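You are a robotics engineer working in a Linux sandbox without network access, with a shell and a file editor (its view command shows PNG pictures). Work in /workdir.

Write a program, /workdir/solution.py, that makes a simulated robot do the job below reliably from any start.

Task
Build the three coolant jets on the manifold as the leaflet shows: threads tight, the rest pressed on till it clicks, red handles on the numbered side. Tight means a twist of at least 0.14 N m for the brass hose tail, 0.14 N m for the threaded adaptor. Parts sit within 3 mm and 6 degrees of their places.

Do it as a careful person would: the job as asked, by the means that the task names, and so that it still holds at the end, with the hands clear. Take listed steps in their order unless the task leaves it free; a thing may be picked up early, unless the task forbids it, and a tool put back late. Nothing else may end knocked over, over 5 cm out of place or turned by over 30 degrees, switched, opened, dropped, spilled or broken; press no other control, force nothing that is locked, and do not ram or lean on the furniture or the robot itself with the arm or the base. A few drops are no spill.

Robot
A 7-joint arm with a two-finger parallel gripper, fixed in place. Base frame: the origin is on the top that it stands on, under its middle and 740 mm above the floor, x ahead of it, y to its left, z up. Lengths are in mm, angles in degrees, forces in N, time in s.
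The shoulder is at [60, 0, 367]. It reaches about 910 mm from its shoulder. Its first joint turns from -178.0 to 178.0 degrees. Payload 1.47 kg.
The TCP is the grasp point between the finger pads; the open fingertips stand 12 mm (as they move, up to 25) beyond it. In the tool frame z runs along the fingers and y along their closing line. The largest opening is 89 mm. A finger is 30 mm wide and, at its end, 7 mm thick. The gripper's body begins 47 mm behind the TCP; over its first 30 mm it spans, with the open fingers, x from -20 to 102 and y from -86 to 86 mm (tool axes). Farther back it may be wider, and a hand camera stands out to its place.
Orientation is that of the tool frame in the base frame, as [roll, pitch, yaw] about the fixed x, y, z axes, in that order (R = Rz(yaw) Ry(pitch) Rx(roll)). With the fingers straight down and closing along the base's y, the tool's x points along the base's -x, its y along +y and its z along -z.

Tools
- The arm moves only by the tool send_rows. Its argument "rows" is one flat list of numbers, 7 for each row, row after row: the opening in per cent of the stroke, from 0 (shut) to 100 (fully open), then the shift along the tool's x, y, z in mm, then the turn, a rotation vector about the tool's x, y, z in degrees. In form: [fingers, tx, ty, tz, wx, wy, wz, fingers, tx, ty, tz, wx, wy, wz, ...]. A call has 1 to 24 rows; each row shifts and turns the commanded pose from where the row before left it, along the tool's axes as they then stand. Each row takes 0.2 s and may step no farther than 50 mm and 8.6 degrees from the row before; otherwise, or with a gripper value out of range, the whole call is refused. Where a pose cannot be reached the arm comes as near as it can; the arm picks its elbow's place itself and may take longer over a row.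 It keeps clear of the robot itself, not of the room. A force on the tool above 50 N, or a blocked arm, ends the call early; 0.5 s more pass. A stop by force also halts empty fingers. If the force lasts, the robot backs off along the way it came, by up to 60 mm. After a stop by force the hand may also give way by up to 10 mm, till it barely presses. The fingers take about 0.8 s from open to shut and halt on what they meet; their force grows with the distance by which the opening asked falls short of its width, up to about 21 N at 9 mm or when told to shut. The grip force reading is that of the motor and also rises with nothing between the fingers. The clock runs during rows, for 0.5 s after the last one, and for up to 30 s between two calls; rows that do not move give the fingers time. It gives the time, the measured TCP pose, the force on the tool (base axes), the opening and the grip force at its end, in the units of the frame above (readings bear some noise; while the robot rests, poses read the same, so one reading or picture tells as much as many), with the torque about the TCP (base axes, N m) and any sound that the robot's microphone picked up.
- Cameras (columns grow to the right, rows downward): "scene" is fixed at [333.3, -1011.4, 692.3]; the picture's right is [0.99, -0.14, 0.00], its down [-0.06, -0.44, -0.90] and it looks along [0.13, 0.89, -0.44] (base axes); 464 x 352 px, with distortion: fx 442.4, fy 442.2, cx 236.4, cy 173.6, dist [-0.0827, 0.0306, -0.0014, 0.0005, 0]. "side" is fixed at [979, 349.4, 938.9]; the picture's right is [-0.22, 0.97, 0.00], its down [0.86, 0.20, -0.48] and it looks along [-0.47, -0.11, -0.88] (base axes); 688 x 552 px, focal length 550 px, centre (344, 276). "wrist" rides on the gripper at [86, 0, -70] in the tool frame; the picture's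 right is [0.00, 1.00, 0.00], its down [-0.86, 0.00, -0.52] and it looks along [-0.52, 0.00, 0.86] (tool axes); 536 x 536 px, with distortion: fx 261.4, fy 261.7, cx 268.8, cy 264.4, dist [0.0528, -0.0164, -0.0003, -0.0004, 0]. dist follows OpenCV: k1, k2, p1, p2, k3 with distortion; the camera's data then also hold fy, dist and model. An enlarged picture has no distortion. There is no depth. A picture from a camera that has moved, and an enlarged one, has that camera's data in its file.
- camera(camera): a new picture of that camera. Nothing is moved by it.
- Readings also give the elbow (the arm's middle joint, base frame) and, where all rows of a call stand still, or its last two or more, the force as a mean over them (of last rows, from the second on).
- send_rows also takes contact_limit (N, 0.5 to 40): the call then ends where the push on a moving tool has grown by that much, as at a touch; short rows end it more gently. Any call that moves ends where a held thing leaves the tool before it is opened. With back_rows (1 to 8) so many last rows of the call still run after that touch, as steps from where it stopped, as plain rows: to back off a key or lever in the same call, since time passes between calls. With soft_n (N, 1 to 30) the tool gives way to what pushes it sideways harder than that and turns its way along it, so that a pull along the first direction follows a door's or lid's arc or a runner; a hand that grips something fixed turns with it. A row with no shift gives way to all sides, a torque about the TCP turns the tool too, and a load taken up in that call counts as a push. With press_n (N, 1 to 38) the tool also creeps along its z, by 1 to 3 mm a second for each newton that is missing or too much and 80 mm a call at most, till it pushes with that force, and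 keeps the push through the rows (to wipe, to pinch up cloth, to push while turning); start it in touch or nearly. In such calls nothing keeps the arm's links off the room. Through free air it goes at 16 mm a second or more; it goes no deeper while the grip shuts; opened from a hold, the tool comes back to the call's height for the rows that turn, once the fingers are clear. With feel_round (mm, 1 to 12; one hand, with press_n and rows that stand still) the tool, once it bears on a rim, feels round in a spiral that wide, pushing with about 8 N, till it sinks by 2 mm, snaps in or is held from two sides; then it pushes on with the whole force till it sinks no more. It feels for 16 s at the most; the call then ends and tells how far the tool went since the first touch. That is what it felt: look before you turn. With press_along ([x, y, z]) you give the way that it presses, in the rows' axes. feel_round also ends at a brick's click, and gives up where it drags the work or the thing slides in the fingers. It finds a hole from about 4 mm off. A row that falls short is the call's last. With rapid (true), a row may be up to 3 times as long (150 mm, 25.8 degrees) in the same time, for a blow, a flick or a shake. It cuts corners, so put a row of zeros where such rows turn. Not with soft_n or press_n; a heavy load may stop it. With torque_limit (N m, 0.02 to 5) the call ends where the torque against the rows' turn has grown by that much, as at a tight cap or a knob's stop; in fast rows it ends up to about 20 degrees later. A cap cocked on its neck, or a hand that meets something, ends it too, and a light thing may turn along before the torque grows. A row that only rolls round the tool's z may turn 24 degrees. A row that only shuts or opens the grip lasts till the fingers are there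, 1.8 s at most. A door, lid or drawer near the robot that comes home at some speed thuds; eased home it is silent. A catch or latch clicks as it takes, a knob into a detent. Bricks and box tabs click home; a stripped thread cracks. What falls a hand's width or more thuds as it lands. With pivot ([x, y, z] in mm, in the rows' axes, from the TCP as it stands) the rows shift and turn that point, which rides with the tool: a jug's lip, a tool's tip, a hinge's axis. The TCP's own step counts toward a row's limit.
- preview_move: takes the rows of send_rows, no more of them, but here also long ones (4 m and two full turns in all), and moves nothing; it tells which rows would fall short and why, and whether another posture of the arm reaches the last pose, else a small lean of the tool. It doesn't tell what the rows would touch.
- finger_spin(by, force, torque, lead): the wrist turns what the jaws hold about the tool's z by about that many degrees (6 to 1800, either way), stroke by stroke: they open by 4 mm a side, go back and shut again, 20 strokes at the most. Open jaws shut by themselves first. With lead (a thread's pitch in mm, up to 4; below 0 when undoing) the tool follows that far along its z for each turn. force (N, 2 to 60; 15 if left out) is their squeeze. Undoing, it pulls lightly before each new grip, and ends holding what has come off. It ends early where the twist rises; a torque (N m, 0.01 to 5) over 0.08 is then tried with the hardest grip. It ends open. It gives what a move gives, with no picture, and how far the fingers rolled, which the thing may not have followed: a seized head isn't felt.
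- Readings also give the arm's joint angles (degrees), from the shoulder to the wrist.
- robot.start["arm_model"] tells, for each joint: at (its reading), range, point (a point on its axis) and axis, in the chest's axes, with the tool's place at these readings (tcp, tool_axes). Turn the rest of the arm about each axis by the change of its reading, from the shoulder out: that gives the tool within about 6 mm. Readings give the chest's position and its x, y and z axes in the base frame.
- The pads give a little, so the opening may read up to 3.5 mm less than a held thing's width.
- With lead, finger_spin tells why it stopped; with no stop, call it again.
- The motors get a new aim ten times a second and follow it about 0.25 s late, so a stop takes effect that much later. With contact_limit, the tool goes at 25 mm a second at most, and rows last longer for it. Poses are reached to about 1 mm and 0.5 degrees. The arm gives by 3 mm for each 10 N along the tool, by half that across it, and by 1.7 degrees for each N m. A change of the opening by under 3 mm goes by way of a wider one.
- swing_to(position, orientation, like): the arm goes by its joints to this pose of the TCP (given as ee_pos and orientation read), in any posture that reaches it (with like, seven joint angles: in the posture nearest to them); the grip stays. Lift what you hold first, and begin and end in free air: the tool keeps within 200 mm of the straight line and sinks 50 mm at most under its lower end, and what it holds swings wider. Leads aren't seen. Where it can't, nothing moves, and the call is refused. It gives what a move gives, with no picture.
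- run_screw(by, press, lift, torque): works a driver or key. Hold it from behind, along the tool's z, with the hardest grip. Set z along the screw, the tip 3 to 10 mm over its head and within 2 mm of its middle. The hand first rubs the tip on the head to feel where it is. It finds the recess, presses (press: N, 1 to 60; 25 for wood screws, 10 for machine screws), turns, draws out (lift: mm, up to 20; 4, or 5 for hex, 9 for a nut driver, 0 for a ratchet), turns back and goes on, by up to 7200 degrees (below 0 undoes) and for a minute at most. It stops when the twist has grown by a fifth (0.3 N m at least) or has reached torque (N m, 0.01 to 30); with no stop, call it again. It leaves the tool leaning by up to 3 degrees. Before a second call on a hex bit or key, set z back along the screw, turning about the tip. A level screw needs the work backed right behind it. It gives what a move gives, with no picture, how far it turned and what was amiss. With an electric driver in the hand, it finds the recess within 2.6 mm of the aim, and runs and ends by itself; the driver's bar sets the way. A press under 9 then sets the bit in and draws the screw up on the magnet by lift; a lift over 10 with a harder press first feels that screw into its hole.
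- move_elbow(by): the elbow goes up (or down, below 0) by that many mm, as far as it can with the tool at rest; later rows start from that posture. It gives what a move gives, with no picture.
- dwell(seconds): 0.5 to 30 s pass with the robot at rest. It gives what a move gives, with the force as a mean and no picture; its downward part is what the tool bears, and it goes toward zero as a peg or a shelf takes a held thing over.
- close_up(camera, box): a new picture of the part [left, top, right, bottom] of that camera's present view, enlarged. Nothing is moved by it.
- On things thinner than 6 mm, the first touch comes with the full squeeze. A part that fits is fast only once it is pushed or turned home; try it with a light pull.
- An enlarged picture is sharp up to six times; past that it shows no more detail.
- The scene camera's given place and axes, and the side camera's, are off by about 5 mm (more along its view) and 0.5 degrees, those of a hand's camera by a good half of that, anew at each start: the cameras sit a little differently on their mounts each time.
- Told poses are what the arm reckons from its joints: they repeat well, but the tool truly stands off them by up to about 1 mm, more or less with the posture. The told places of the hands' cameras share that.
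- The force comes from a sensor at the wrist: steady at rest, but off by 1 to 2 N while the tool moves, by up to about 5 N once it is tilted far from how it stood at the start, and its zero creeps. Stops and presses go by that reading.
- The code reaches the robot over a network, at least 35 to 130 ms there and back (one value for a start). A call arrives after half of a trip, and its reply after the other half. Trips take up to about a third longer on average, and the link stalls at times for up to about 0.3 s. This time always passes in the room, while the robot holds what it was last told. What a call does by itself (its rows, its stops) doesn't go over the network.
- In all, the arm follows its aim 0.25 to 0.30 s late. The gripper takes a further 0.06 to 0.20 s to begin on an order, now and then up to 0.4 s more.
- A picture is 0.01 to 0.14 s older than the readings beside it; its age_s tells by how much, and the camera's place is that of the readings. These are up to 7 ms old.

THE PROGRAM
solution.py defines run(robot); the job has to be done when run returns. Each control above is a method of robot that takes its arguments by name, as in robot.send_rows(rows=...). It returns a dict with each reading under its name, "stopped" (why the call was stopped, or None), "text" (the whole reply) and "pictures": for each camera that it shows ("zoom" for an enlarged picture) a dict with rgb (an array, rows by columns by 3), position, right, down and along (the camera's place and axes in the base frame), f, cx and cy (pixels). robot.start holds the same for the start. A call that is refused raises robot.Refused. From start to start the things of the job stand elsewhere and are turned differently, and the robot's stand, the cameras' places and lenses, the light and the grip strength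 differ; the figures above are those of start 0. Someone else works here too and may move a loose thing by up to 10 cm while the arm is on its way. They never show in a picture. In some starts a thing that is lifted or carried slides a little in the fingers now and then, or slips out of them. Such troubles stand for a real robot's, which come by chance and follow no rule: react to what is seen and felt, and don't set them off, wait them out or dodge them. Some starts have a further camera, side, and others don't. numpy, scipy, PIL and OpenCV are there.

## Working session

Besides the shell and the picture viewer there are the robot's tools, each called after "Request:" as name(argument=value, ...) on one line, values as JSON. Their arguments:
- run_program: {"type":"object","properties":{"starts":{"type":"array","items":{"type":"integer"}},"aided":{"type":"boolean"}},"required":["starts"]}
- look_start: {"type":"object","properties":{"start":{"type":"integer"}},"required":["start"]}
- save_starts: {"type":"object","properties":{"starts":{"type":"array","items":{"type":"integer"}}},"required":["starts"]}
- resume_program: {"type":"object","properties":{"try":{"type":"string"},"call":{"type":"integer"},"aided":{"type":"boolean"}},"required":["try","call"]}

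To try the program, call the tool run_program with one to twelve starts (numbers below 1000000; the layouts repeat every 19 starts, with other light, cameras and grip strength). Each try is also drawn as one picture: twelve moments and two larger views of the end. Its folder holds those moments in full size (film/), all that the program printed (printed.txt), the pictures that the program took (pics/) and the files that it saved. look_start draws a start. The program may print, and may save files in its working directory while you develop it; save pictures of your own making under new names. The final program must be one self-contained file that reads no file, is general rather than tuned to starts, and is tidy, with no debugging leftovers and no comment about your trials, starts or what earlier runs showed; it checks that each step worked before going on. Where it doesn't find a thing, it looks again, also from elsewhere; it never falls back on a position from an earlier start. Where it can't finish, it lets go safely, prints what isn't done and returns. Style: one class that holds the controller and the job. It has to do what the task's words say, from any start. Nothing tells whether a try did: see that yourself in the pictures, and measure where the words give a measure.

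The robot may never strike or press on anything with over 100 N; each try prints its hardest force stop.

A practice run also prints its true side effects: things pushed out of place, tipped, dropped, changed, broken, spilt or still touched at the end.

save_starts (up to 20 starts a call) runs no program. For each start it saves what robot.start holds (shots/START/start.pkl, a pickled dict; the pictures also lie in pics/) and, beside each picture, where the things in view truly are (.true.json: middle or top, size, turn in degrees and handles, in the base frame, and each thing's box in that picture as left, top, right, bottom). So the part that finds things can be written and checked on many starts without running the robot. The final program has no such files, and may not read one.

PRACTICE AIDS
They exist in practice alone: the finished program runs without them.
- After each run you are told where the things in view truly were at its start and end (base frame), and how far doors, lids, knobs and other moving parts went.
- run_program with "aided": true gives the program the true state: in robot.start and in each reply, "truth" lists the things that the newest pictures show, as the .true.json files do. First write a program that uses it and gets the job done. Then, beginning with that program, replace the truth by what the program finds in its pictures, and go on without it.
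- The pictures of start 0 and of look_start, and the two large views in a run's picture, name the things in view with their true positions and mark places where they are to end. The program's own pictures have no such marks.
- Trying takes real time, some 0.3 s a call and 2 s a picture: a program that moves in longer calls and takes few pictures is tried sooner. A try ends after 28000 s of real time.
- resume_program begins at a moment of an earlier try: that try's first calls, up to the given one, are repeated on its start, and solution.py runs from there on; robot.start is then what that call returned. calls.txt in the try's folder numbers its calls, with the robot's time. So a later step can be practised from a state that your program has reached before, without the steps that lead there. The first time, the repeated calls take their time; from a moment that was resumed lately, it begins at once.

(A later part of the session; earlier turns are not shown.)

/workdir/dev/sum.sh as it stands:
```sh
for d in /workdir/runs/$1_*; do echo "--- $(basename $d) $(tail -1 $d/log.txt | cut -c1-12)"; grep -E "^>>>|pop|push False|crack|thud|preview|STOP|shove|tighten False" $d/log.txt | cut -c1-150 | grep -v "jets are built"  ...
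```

Request:
run_program(starts=[202,211,203,201,207,217,215,218], aided=true)

```text
start 202: the program ran to its end; ended at 1409 s after 696 calls; force stops 0; side effects: none; picture: runs/037_start202/film.png
truly, at the start (base frame, mm): brass hose tail middle [518.0, 160.0, 23.0], turned 59.0 degrees; threaded adaptor middle [598.0, 241.0, 18.0], turned -107.0 degrees; threaded adaptor middle [470.0, 284.0, 24.0], turned -133.0 degrees; threaded adaptor middle [246.0, 35.0, 18.0], turned -176.0 degrees; coolant valve middle [157.0, 109.0, 25.0], turned -33.0 degrees; coolant valve middle [303.0, -45.0, 25.0], turned 125.0 degrees; coolant valve middle [201.0, 182.0, 25.0], turned 111.0 degrees; long grey hose piece middle [150.0, -140.0, 26.0], turned -17.0 degrees; long grey hose piece middle [216.0, -62.0, 26.0], turned 31.0 degrees; long grey hose piece middle [341.0, -7.0, 26.0], turned -71.0 degrees; short green hose piece middle [534.0, 258.0, 16.0], turned -46.0 degrees; short green hose piece middle [420.0, 523.0, 16.0], turned 20.0 degrees; short green hose piece middle [717.0, 391.0, 16.0], turned -12.0 degrees; yellow nozzle middle [619.0, 331.0, 19.0], turned -71.0 degrees; yellow nozzle middle [445.0, 46.0, 19.0], turned 65.0 degrees; yellow nozzle middle [529.0, 348.0, 19.0], turned -145.0 degrees
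truly, at the end (base frame, mm): brass hose tail middle [276.0, 134.0, 49.0], turned -121.0 degrees; threaded adaptor middle [375.0, 233.0, 44.0], turned -46.0 degrees; threaded adaptor middle [325.0, 184.0, 44.0], turned -47.0 degrees; threaded adaptor middle [424.0, 283.0, 44.0], turned -46.0 degrees; coolant valve middle [378.0, 230.0, 76.0], turned 43.0 degrees; coolant valve middle [427.0, 280.0, 76.0], turned 46.0 degrees; coolant valve middle [328.0, 181.0, 76.0], turned 46.0 degrees; long grey hose piece middle [424.0, 283.0, 116.0], turned -11.0 degrees; long grey hose piece middle [375.0, 233.0, 116.0], turned 7.0 degrees; long grey hose piece middle [325.0, 184.0, 116.0], turned -115.0 degrees; short green hose piece middle [325.0, 184.0, 147.0], turned -113.0 degrees; short green hose piece middle [375.0, 233.0, 147.0], turned -70.0 degrees; short green hose piece middle [424.0, 283.0, 147.0], turned -91.0 degrees; yellow nozzle middle [424.0, 283.0, 171.0], turned -146.0 degrees; yellow nozzle middle [325.0, 184.0, 170.0], turned 20.0 degrees; yellow nozzle middle [375.0, 233.0, 171.0], turned 139.0 degrees
The three jets are built.

start 211: the program ran to its end; ended at 1073 s after 568 calls; force stops 0; side effects: none; picture: runs/037_start211/film.png
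truly, at the start (base frame, mm): brass hose tail middle [193.0, -214.0, 23.0], turned 1.0 degrees; threaded adaptor middle [509.0, -119.0, 18.0], turned 103.0 degrees; threaded adaptor middle [508.0, -366.0, 18.0], turned -146.0 degrees; threaded adaptor middle [719.0, -147.0, 18.0], turned -22.0 degrees; coolant valve middle [174.0, -155.0, 25.0], turned 124.0 degrees; coolant valve middle [182.0, -312.0, 25.0], turned -164.0 degrees; coolant valve middle [277.0, -359.0, 25.0], turned 21.0 degrees; long grey hose piece middle [423.0, -249.0, 26.0], turned 138.0 degrees; long grey hose piece middle [372.0, -365.0, 26.0], turned 126.0 degrees; long grey hose piece middle [271.0, -213.0, 26.0], turned -4.0 degrees; short green hose piece middle [365.0, -114.0, 16.0], turned -37.0 degrees; short green hose piece middle [663.0, -162.0, 16.0], turned -24.0 degrees; short green hose piece middle [775.0, -55.0, 16.0], turned 65.0 degrees; yellow nozzle middle [686.0, -245.0, 19.0], turned 165.0 degrees; yellow nozzle middle [457.0, -113.0, 19.0], turned -60.0 degrees; yellow nozzle middle [596.0, -264.0, 19.0], turned 127.0 degrees
truly, at the end (base frame, mm): brass hose tail middle [340.0, -200.0, 49.0], turned 70.0 degrees; threaded adaptor middle [410.0, -200.0, 44.0], turned -170.0 degrees; threaded adaptor middle [480.0, -200.0, 44.0], turned -51.0 degrees; threaded adaptor middle [550.0, -200.0, 44.0], turned 11.0 degrees; coolant valve middle [480.0, -205.0, 76.0], turned 0.0 degrees; coolant valve middle [550.0, -205.0, 76.0], turned 1.0 degrees; coolant valve middle [410.0, -204.0, 76.0], turned -1.0 degrees; long grey hose piece middle [480.0, -200.0, 116.0], turned 146.0 degrees; long grey hose piece middle [550.0, -200.0, 116.0], turned 96.0 degrees; long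 grey hose piece middle [410.0, -200.0, 116.0], turned -50.0 degrees; short green hose piece middle [410.0, -200.0, 147.0], turned -97.0 degrees; short green hose piece middle [480.0, -200.0, 147.0], turned -99.0 degrees; short green hose piece middle [550.0, -200.0, 147.0], turned -11.0 degrees; yellow nozzle middle [550.0, -200.0, 171.0], turned 105.0 degrees; yellow nozzle middle [410.0, -200.0, 171.0], turned -134.0 degrees; yellow nozzle middle [480.0, -200.0, 171.0], turned 96.0 degrees
The three jets are built.

start 203: the program ran to its end; ended at 1144 s after 617 calls; force stops 0; side effects: none; picture: runs/037_start203/film.png
truly, at the start (base frame, mm): brass hose tail middle [75.0, -287.0, 23.0], turned 81.0 degrees; threaded adaptor middle [123.0, -358.0, 18.0], turned 61.0 degrees; threaded adaptor middle [96.0, -427.0, 18.0], turned 42.0 degrees; threaded adaptor middle [113.0, -219.0, 18.0], turned -2.0 degrees; coolant valve middle [355.0, -709.0, 25.0], turned 174.0 degrees; coolant valve middle [236.0, -567.0, 25.0], turned 134.0 degrees; coolant valve middle [192.0, -674.0, 25.0], turned -138.0 degrees; long grey hose piece middle [306.0, -212.0, 26.0], turned 11.0 degrees; long grey hose piece middle [164.0, -590.0, 26.0], turned 86.0 degrees; long grey hose piece middle [373.0, -526.0, 26.0], turned 37.0 degrees; short green hose piece middle [169.0, -56.0, 16.0], turned -28.0 degrees; short green hose piece middle [263.0, -93.0, 16.0], turned 22.0 degrees; short green hose piece middle [389.0, -131.0, 16.0], turned -97.0 degrees; yellow nozzle middle [153.0, 45.0, 19.0], turned -142.0 degrees; yellow nozzle middle [334.0, -89.0, 19.0], turned -79.0 degrees; yellow nozzle middle [236.0, -21.0, 19.0], turned 34.0 degrees
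truly, at the end (base frame, mm): brass hose tail middle [200.0, -460.0, 49.0], turned 149.0 degrees; threaded adaptor middle [200.0, -390.0, 44.0], turned 148.0 degrees; threaded adaptor middle [200.0, -250.0, 44.0], turned 148.0 degrees; threaded adaptor middle [200.0, -320.0, 44.0], turned 28.0 degrees; coolant valve middle [204.0, -250.0, 76.0], turned 89.0 degrees; coolant valve middle [204.0, -390.0, 76.0], turned 89.0 degrees; coolant valve middle [204.0, -320.0, 76.0], turned 89.0 degrees; long grey hose piece middle [200.0, -320.0, 116.0], turned 11.0 degrees; long grey hose piece middle [200.0, -390.0, 116.0], turned 161.0 degrees; long grey hose piece middle [200.0, -250.0, 116.0], turned 97.0 degrees; short green hose piece middle [200.0, -320.0, 147.0], turned -11.0 degrees; short green hose piece middle [200.0, -390.0, 147.0], turned 39.0 degrees; short green hose piece middle [200.0, -250.0, 147.0], turned -67.0 degrees; yellow nozzle middle [200.0, -250.0, 171.0], turned -154.0 degrees; yellow nozzle middle [200.0, -390.0, 172.0], turned -64.0 degrees; yellow nozzle middle [200.0, -320.0, 170.0], turned 38.0 degrees
The three jets are built.

start 201: the program ran to its end; ended at 1198 s after 613 calls; force stops 0; side effects: none; picture: runs/037_start201/film.png
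truly, at the start (base frame, mm): brass hose tail middle [213.0, -190.0, 23.0], turned 122.0 degrees; threaded adaptor middle [687.0, -225.0, 18.0], turned -22.0 degrees; threaded adaptor middle [806.0, -138.0, 18.0], turned -110.0 degrees; threaded adaptor middle [645.0, -165.0, 18.0], turned -94.0 degrees; coolant valve middle [418.0, -280.0, 25.0], turned -42.0 degrees; coolant valve middle [60.0, -142.0, 25.0], turned 94.0 degrees; coolant valve middle [257.0, -253.0, 25.0], turned -7.0 degrees; long grey hose piece middle [237.0, -57.0, 26.0], turned 95.0 degrees; long grey hose piece middle [520.0, -44.0, 26.0], turned -119.0 degrees; long grey hose piece middle [349.0, 9.0, 26.0], turned 80.0 degrees; short green hose piece middle [493.0, 16.0, 16.0], turned -33.0 degrees; short green hose piece middle [636.0, -68.0, 16.0], turned -150.0 degrees; short green hose piece middle [713.0, -132.0, 16.0], turned 147.0 degrees; yellow nozzle middle [575.0, -2.0, 19.0], turned -92.0 degrees; yellow nozzle middle [722.0, -13.0, 19.0], turned -59.0 degrees; yellow nozzle middle [843.0, -238.0, 19.0], turned 44.0 degrees
truly, at the end (base frame, mm): brass hose tail middle [340.0, -100.0, 49.0], turned 141.0 degrees; threaded adaptor middle [480.0, -100.0, 44.0], turned 82.0 degrees; threaded adaptor middle [550.0, -100.0, 44.0], turned -37.0 degrees; threaded adaptor middle [410.0, -100.0, 44.0], turned -38.0 degrees; coolant valve middle [410.0, -104.0, 76.0], turned 0.0 degrees; coolant valve middle [550.0, -105.0, 76.0], turned 1.0 degrees; coolant valve middle [480.0, -105.0, 76.0], turned 0.0 degrees; long grey hose piece middle [480.0, -100.0, 116.0], turned 56.0 degrees; long grey hose piece middle [410.0, -100.0, 116.0], turned -119.0 degrees; long grey hose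 piece middle [550.0, -100.0, 116.0], turned -10.0 degrees; short green hose piece middle [410.0, -100.0, 147.0], turned -124.0 degrees; short green hose piece middle [480.0, -100.0, 147.0], turned 135.0 degrees; short green hose piece middle [550.0, -100.0, 147.0], turned 72.0 degrees; yellow nozzle middle [410.0, -100.0, 171.0], turned 178.0 degrees; yellow nozzle middle [480.0, -100.0, 171.0], turned -149.0 degrees; yellow nozzle middle [550.0, -100.0, 171.0], turned 1.0 degrees
The three jets are built.

start 207: the program ran to its end; ended at 1003 s after 408 calls; force stops 0; side effects: jet long is still touched; picture: runs/037_start207/film.png
truly, at the start (base frame, mm): brass hose tail middle [343.0, -183.0, 23.0], turned 84.0 degrees; threaded adaptor middle [728.0, -72.0, 18.0], turned -4.0 degrees; threaded adaptor middle [498.0, -182.0, 18.0], turned 106.0 degrees; threaded adaptor middle [405.0, -172.0, 18.0], turned 40.0 degrees; coolant valve middle [272.0, -167.0, 25.0], turned -80.0 degrees; coolant valve middle [207.0, -91.0, 25.0], turned -55.0 degrees; coolant valve middle [191.0, 120.0, 25.0], turned 7.0 degrees; long grey hose piece middle [215.0, 16.0, 26.0], turned -42.0 degrees; long grey hose piece middle [271.0, -25.0, 26.0], turned -157.0 degrees; long grey hose piece middle [129.0, -174.0, 26.0], turned -16.0 degrees; short green hose piece middle [776.0, -175.0, 16.0], turned -102.0 degrees; short green hose piece middle [506.0, 99.0, 16.0], turned -81.0 degrees; short green hose piece middle [821.0, 34.0, 16.0], turned -2.0 degrees; yellow nozzle middle [649.0, -52.0, 19.0], turned 152.0 degrees; yellow nozzle middle [647.0, 3.0, 19.0], turned 161.0 degrees; yellow nozzle middle [649.0, -108.0, 19.0], turned 43.0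 degrees
truly, at the end (base frame, mm): brass hose tail middle [340.0, 0.0, 49.0], turned -142.0 degrees; threaded adaptor middle [550.0, 0.0, 44.0], turned 37.0 degrees; threaded adaptor middle [480.0, 0.0, 44.0], turned 156.0 degrees; threaded adaptor middle [410.0, 0.0, 44.0], turned 96.0 degrees; coolant valve middle [410.0, -4.0, 76.0], turned 0.0 degrees; coolant valve middle [480.0, -5.0, 76.0], turned -1.0 degrees; coolant valve middle [550.0, -5.0, 76.0], turned -1.0 degrees; long grey hose piece middle [703.0, 79.0, 87.0], turned -50.0 degrees; long grey hose piece middle [128.0, 24.0, 13.0], turned -115.0 degrees; long grey hose piece middle [129.0, -174.0, 26.0], turned -16.0 degrees; short green hose piece middle [776.0, -175.0, 16.0], turned -102.0 degrees; short green hose piece middle [506.0, 99.0, 16.0], turned -81.0 degrees; short green hose piece middle [821.0, 34.0, 16.0], turned -2.0 degrees; yellow nozzle middle [649.0, -52.0, 19.0], turned 152.0 degrees; yellow nozzle middle [647.0, 3.0, 19.0], turned 161.0 degrees; yellow nozzle middle [649.0, -108.0, 19.0], turned 43.0 degrees
The hand is not clear, as the hand was stopped: it fell short.
Not done: the long grey hose piece at port 1, and all that follows.

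start 217: the program ran to its end; ended at 1319 s after 659 calls; force stops 0; side effects: none; picture: runs/037_start217/film.png
truly, at the start (base frame, mm): brass hose tail middle [605.0, 307.0, 12.0], turned 133.0 degrees; threaded adaptor middle [692.0, 223.0, 18.0], turned 27.0 degrees; threaded adaptor middle [645.0, 335.0, 18.0], turned -32.0 degrees; threaded adaptor middle [621.0, 217.0, 18.0], turned 165.0 degrees; coolant valve middle [583.0, 54.0, 25.0], turned 37.0 degrees; coolant valve middle [518.0, 7.0, 25.0], turned -106.0 degrees; coolant valve middle [280.0, 85.0, 25.0], turned 42.0 degrees; long grey hose piece middle [373.0, -70.0, 26.0], turned -136.0 degrees; long grey hose piece middle [381.0, -128.0, 26.0], turned -138.0 degrees; long grey hose piece middle [373.0, 3.0, 26.0], turned -66.0 degrees; short green hose piece middle [386.0, 184.0, 16.0], turned -128.0 degrees; short green hose piece middle [696.0, 401.0, 16.0], turned 69.0 degrees; short green hose piece middle [422.0, 308.0, 16.0], turned -76.0 degrees; yellow nozzle middle [484.0, 375.0, 19.0], turned -92.0 degrees; yellow nozzle middle [744.0, 299.0, 19.0], turned -138.0 degrees; yellow nozzle middle [806.0, 278.0, 19.0], turned 147.0 degrees
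truly, at the end (base frame, mm): brass hose tail middle [382.0, 99.0, 49.0], turned -59.0 degrees; threaded adaptor middle [481.0, 198.0, 44.0], turned 122.0 degrees; threaded adaptor middle [530.0, 248.0, 44.0], turned 61.0 degrees; threaded adaptor middle [431.0, 149.0, 44.0], turned -114.0 degrees; coolant valve middle [484.0, 195.0, 76.0], turned 46.0 degrees; coolant valve middle [533.0, 245.0, 76.0], turned 45.0 degrees; coolant valve middle [434.0, 146.0, 76.0], turned 46.0 degrees; long grey hose piece middle [481.0, 198.0, 116.0], turned -151.0 degrees; long grey hose piece middle [530.0, 248.0, 116.0], turned -153.0 degrees; long grey hose piece middle [431.0, 149.0, 116.0], turned -111.0 degrees; short green hose piece middle [431.0, 149.0, 147.0], turned -162.0 degrees; short green hose piece middle [530.0, 248.0, 147.0], turned -3.0 degrees; short green hose piece middle [481.0, 198.0, 147.0], turned -151.0 degrees; yellow nozzle middle [431.0, 149.0, 170.0], turned -166.0 degrees; yellow nozzle middle [481.0, 198.0, 171.0], turned 162.0 degrees; yellow nozzle middle [530.0, 248.0, 172.0], turned 61.0 degrees
The three jets are built.

start 215: the program ran to its end; ended at 1242 s after 642 calls; force stops 0; side effects: none; picture: runs/037_start215/film.png
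truly, at the start (base frame, mm): brass hose tail middle [381.0, -21.0, 23.0], turned 2.0 degrees; threaded adaptor middle [271.0, -12.0, 18.0], turned 109.0 degrees; threaded adaptor middle [466.0, -150.0, 18.0], turned 128.0 degrees; threaded adaptor middle [281.0, -195.0, 18.0], turned -168.0 degrees; coolant valve middle [508.0, -17.0, 25.0], turned -92.0 degrees; coolant valve middle [137.0, -143.0, 25.0], turned -118.0 degrees; coolant valve middle [215.0, -223.0, 25.0], turned 20.0 degrees; long grey hose piece middle [389.0, -274.0, 26.0], turned 149.0 degrees; long grey hose piece middle [119.0, -213.0, 26.0], turned -147.0 degrees; long grey hose piece middle [217.0, -144.0, 26.0], turned 51.0 degrees; short green hose piece middle [338.0, -256.0, 16.0], turned -101.0 degrees; short green hose piece middle [663.0, -78.0, 16.0], turned 52.0 degrees; short green hose piece middle [834.0, -251.0, 16.0], turned 70.0 degrees; yellow nozzle middle [701.0, -171.0, 19.0], turned 180.0 degrees; yellow nozzle middle [603.0, -259.0, 19.0], turned -174.0 degrees; yellow nozzle middle [834.0, -78.0, 19.0], turned 148.0 degrees
truly, at the end (base frame, mm): brass hose tail middle [340.0, -100.0, 49.0], turned 82.0 degrees; threaded adaptor middle [480.0, -100.0, 44.0], turned 143.0 degrees; threaded adaptor middle [410.0, -100.0, 44.0], turned -97.0 degrees; threaded adaptor middle [550.0, -100.0, 44.0], turned -97.0 degrees; coolant valve middle [410.0, -104.0, 76.0], turned -2.0 degrees; coolant valve middle [550.0, -105.0, 76.0], turned 1.0 degrees; coolant valve middle [480.0, -105.0, 76.0], turned -1.0 degrees; long grey hose piece middle [410.0, -100.0, 116.0], turned 103.0 degrees; long grey hose piece middle [480.0, -100.0, 116.0], turned -164.0 degrees; long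 grey hose piece middle [550.0, -100.0, 116.0], turned 6.0 degrees; short green hose piece middle [410.0, -100.0, 147.0], turned -116.0 degrees; short green hose piece middle [480.0, -100.0, 147.0], turned -22.0 degrees; short green hose piece middle [550.0, -100.0, 147.0], turned -26.0 degrees; yellow nozzle middle [480.0, -100.0, 172.0], turned 104.0 degrees; yellow nozzle middle [410.0, -100.0, 172.0], turned 126.0 degrees; yellow nozzle middle [550.0, -100.0, 171.0], turned 65.0 degrees
The three jets are built.

start 218: the program ran to its end; ended at 1118 s after 574 calls; force stops 0; side effects: none; picture: runs/037_start218/film.png
truly, at the start (base frame, mm): brass hose tail middle [371.0, -385.0, 23.0], turned 110.0 degrees; threaded adaptor middle [689.0, -173.0, 18.0], turned -29.0 degrees; threaded adaptor middle [304.0, -370.0, 18.0], turned 50.0 degrees; threaded adaptor middle [324.0, -113.0, 18.0], turned -30.0 degrees; coolant valve middle [450.0, -381.0, 25.0], turned 79.0 degrees; coolant valve middle [79.0, -285.0, 25.0], turned -64.0 degrees; coolant valve middle [244.0, -229.0, 25.0], turned -72.0 degrees; long grey hose piece middle [245.0, -286.0, 26.0], turned -56.0 degrees; long grey hose piece middle [175.0, -100.0, 26.0], turned 43.0 degrees; long grey hose piece middle [102.0, -357.0, 26.0], turned -64.0 degrees; short green hose piece middle [521.0, -147.0, 16.0], turned 66.0 degrees; short green hose piece middle [409.0, -119.0, 16.0], turned -51.0 degrees; short green hose piece middle [705.0, -274.0, 16.0], turned 24.0 degrees; yellow nozzle middle [606.0, -101.0, 19.0], turned -154.0 degrees; yellow nozzle middle [518.0, -384.0, 19.0], turned 109.0 degrees; yellow nozzle middle [641.0, -351.0, 19.0], turned -168.0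 degrees
truly, at the end (base frame, mm): brass hose tail middle [340.0, -200.0, 49.0], turned -170.0 degrees; threaded adaptor middle [480.0, -200.0, 44.0], turned 72.0 degrees; threaded adaptor middle [550.0, -200.0, 44.0], turned 128.0 degrees; threaded adaptor middle [410.0, -200.0, 44.0], turned 70.0 degrees; coolant valve middle [480.0, -205.0, 76.0], turned 0.0 degrees; coolant valve middle [550.0, -205.0, 76.0], turned 0.0 degrees; coolant valve middle [410.0, -204.0, 76.0], turned 0.0 degrees; long grey hose piece middle [410.0, -200.0, 116.0], turned -101.0 degrees; long grey hose piece middle [480.0, -200.0, 116.0], turned -14.0 degrees; long grey hose piece middle [550.0, -200.0, 116.0], turned -64.0 degrees; short green hose piece middle [480.0, -200.0, 147.0], turned 67.0 degrees; short green hose piece middle [410.0, -200.0, 147.0], turned -19.0 degrees; short green hose piece middle [550.0, -200.0, 147.0], turned -36.0 degrees; yellow nozzle middle [480.0, -200.0, 171.0], turned 129.0 degrees; yellow nozzle middle [410.0, -200.0, 172.0], turned 63.0 degrees; yellow nozzle middle [550.0, -200.0, 172.0], turned 131.0 degrees
The three jets are built.
```

```bash
cd /workdir; sh dev/sum.sh 037; tail -70 runs/037_start207/log.txt | cut -c1-220
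```

```text
--- 037_start201 real 1502.84
--- 037_start202 real 1815.51
 the brass hose tail slipped out of the fingers.
 the fingers did not close on the threaded adaptor.
--- 037_start203 real 1404.99
 a coolant valve is no longer where it was.
--- 037_start207 real 1408.76
 a brass hose tail is no longer where it was.
 no way was found to take a long grey hose piece.
 the long grey hose piece slipped out of the fingers.
 the hand was stopped: it fell short.
 swing_to was refused: it found no way there; nothing moved.
 swing_to was refused: it found no way there; nothing moved.
 swing_to was refused: it found no way there; nothing moved.
 swing_to was refused: it found no way there; nothing moved.
 swing_to was refused: it found no way there; nothing moved.
 swing_to was refused: it found no way there; nothing moved.
 swing_to was refused: it found no way there; nothing moved.
 swing_to was refused: it found no way there; nothing moved.
 swing_to was refused: it found no way there; nothing moved.
 swing_to was refused: it found no way there; nothing moved.
 swing_to was refused: it found no way there; nothing moved.
 swing_to was refused: it found no way there; nothing moved.
 swing_to was refused: it found no way there; nothing moved.
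>>> The hand is not clear, as the hand was stopped: it fell short.
>>> Not done: the long grey hose piece at port 1, and all that follows.
--- 037_start211 real 1425.62
 a brass hose tail is no longer where it was.
--- 037_start215 real 1546.98
 the fingers did not close on the threaded adaptor.
--- 037_start217 real 1793.49
 a brass hose tail is no longer where it was.
 the fingers did not close on the coolant valve.
--- 037_start218 real 1454.90
== threaded adaptor 2 #136 t=389 real=677
 pick v24 #145 [ 496.9 -181.7   -0. ] 0.86 err [-1.1  0.3  0.2] yaw 45/106.0 tilt 0.0/0 | pose [195.5   0. ] gt 0 direct gap 24.4 foot [ 0.1  0.  37. ]
 held v25 0.73 moved [-0.4 -0.4 -0.5] J [-3, 18, 3, 140, -2, 23, -58] err [-0.3  0.7  0.1] yaw 90/150.0 tilt 1.4/1
   #152 send_r [479.3, -0.3, 66.9] [0.1, 0.0, 0.5] 24.4 ['TOUCH']
 top v26 #155 (array([ 0.1, -0.1,  4.5]), 'err [-0.4  0.3  0.7] yaw 30/150.0 tilt 0.0/0')
   #170 send_r [479.5, 0.2, 63.5] [-0.3, 0.2, 0.1] 28.0 ['stopped in row 4: the torque grew by the amount asked']
  tighten True 1080.0 [-0.04, 0.0, -0.01] 58s
 top v27 #179 (array([ 0.1, -0.2,  0.7]), 'err [-0.4  0.2  1. ] yaw 36/156.0 tilt 0.0/0')
== threaded adaptor 3 #179 t=473 real=746
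 pick v28 #188 [728.1 -71.1   0. ] 0.86 err [0.1 0.9 0.2] yaw -4/-4.0 tilt 0.0/0 | pose [206.5   0. ] gt 0 direct gap 24.4 foot [-0.4  0.  36.6]
 held v29 0.71 moved [-0.1 -0.1  0. ] J [-6, 27, 5, 124, -5, 29, -56] err [-0.1  0.7 -0.1] yaw 30/30.0 tilt 0.5/0
 top v30 #196 (array([ 0.2, -0.1,  4.6]), 'err [-0.4  0.4  0.9] yaw 30/30.0 tilt 0.0/0')
   #210 send_r [550.4, 0.2, 62.8] [0.1, 0.1, 0.3] 37.6 ['stopped in row 8: the torque grew by the amount asked']
  tighten True 960.0 [-0.02, -0.03, -0.02] 51s
 top v31 #218 (array([-0.2, -0.1,  0.1]), 'err [-0.7  0.4  0.4] yaw 37/37.0 tilt 0.0/0')
== coolant valve 1 #218 t=550 real=817
 pick v32 #226 [ 275.9 -166.1    0. ] 0.82 err [0.5 0.3 0.2] yaw -80/-80.0 tilt 0.0/0 | pose [9.9 0. ] gt 0 direct gap 22.8 foot [-0.2  0.  40.7]
 held v33 0.76 moved [ 0.5 -0.  -1.1] J [58, 5, -57, 154, 10, 24, 83] err [-0.5  1.1  1.3] yaw 0/0.0 tilt 0.5/0
   #237 send_r [409.5, 0.1, 91.3] [0.1, -3.1, 0.4] 22.8 ['heard: snap']
  push True 8 peak [3.2 4.7] at [ 0.1 -1.2  0.7] left [-1.5 -1.   4.7]
 top v34 #241 (array([0.1, 0. , 0.4]), 'err [-0.4  0.7  0.6] yaw 0/0.0 tilt 0.2/0')
== coolant valve 2 #241 t=583 real=851
    swing_to [ 57. -20. -57. 147. -24.  47. 109.] -> [  0. -21.  -0. 139.   0.  53.  -0.] [3.0, -0.1, 659.0] t 587.9
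 pick v35 #252 [209.9 -88.2  -0. ] 0.71 err [ 3.  -0.7  0.2] yaw 1/-55.0 tilt 0.0/0 | pose [210.6 -24. ] gt -24 RELAY gap 19.6 foot [13.  -0.  58.2]
 held v36 0.48 moved [-0.1 -0.2  0.4] J [12, 18, 10, 131, -4, 55, 3] err [ 1.4  5.4 -0.9] yaw -161/-64.0 tilt 0.4/0
 put #259 [374.7 125.2   0. ]
 pick v38 #272 [376.1 125.    0. ] 0.83 err [-0.1  0.5  0.2] yaw -64/-64.0 tilt 0.0/0 | pose [34.3  0. ] gt 0 direct gap 22.8 foot [-0.4 -0.1 40.9]
 held v39 0.75 moved [ 0.4 -0.  -0.9] J [13, 13, -12, 140, 5, 28, 79] err [0.1 1.  0.7] yaw -0/-1.0 tilt 0.5/0
   #284 send_r [479.4, 0.6, 91.6] [1.8, -1.9, 2.0] 22.8 ['heard: snap']
  push True 9 peak [2.7 3. ] at [ 0.3 -0.4  0.4] left [ 0.3 -0.5  3. ]
 top v40 #288 (array([-0.2, -0. ,  0.4]), 'err [-0.7  1.8  0.6] yaw -0/-1.0 tilt 0.2/0')
== coolant valve 3 #288 t=671 real=941
 pick v41 #297 [188.8 123.3   0. ] 0.85 err [-1.8 -0.2  0.2] yaw 6/7.0 tilt 0.0/0 | pose [245.7 -24. ] gt -24 RELAY gap 22.8 foot [-0.   0.  42.1]
 held v42 0.64 moved [-1.1 -0.1  2.1] J [23, 7, 7, 155, -73, 24, -44] err [ 2.  -2.2 -1.8] yaw 85/85.0 tilt 2.7/1
 put #304 [374.3 139.7   0. ]
    swing_to [ 28. -15.  10. 154. -38.  39. -76.] -> [  2. -21.  -1. 139.  -1.  53.   1.] [2.9, -3.0, 659.0] t 720.2
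 pick v43 #315 [371.4 142.    0. ] 0.79 err [-2.1 -0.2  0.2] yaw 86/86.0 tilt 0.0/0 | pose [175.8   0. ] gt 0 direct gap 22.8 foot [-0.  0. 41.]
 held v44 0.79 moved [ 0.4  0.  -0.8] J [-3, 22, 3, 124, -2, 34, 92] err [-0.3  0.9  0.6] yaw 1/0.0 tilt 0.6/0
   #327 send_r [549.7, 1.0, 91.8] [-0.2, -1.4, 3.4] 22.8 ['heard: snap']
  push True 9 peak [1.4 3.1] at [ 0.  -0.6  0.6] left [ 0.9 -0.4  0.5]
 top v45 #331 (array([-0.1,  0. ,  0.1]), 'err [-0.5  1.9  0.3] yaw -0/-1.0 tilt 0.2/0')
== long grey hose piece 1 #331 t=753 real=1033
>>> Trying again, as no way was found to take a long grey hose piece.
search v47..48 loose 9 lacking []
   #351 send_r [269.9, -24.5, 103.2] [0.1, 0.2, 0.4] 0.0 ['stopped in row 6: the held thing left the tool']
>>> Trying again, as the long grey hose piece slipped out of the fingers.
search v51..51 loose 9 lacking []
    swing_to [  17.  -34.  -52.  142.   -3.   76. -121.] -> [  2. -21.  -2. 139.  -1.  53.   1.] [2.9, -3.0, 658.8] t 914.1
 pick v52 #371 [214.5  16.   -0. ] 0.83 err [-0.5  0.   0.2] yaw 0/-42.0 tilt 0.0/0 | pose [195. -24.] gt -24 RELAY gap 25.2 foot [17.4  0.  38.1]
 held v53 0.45 moved [-26.4   0.   -3.8] J [13, 19, 8, 134, -3, 51, 3] err [0.7 1.  1.2] yaw -16/-35.0 tilt 69.1/0
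   #375 send_r [358.6, 119.2, 66.0] [-0.1, 0.2, 0.7] 25.6 ['out of reach, approached as far as the arm can: row 14 (row 14: joint 5 at its end (1 is at the shoulder); short by 16.0']
>>> Trying again, as the hand was stopped: it fell short.
>>> Trying again, as swing_to was refused: it found no way there; nothing moved.
>>> Trying again, as swing_to was refused: it found no way there; nothing moved.
>>> Trying again, as swing_to was refused: it found no way there; nothing moved.
>>> Trying again, as swing_to was refused: it found no way there; nothing moved.
>>> Trying again, as swing_to was refused: it found no way there; nothing moved.
>>> Trying again, as swing_to was refused: it found no way there; nothing moved.
>>> Trying again, as swing_to was refused: it found no way there; nothing moved.
>>> Trying again, as swing_to was refused: it found no way there; nothing moved.
>>> Trying again, as swing_to was refused: it found no way there; nothing moved.
>>> Trying again, as swing_to was refused: it found no way there; nothing moved.
>>> Trying again, as swing_to was refused: it found no way there; nothing moved.
>>> Trying again, as swing_to was refused: it found no way there; nothing moved.
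>>> Trying again, as swing_to was refused: it found no way there; nothing moved.
 held v54 0.76 moved [28.5 -0.1  7.1] J [-47, 64, 54, 109, -138, 29, 94] err [-0.8  0.8 -0.2] yaw -31/-71.0 tilt 69.5/70
   #395 send_r [700.0, 79.5, 106.3] [-0.1, 0.1, 0.4] 25.6 ['out of reach, approached as far as the arm can: row 11 (row 11: the arm is stretched; short by 4.0 mm and 6.0 degrees)']
>>> The hand is not clear, as the hand was stopped: it fell short.
>>> Not done: the long grey hose piece at port 1, and all that follows.
real 1408.7681827545166 sim 1002.9
```

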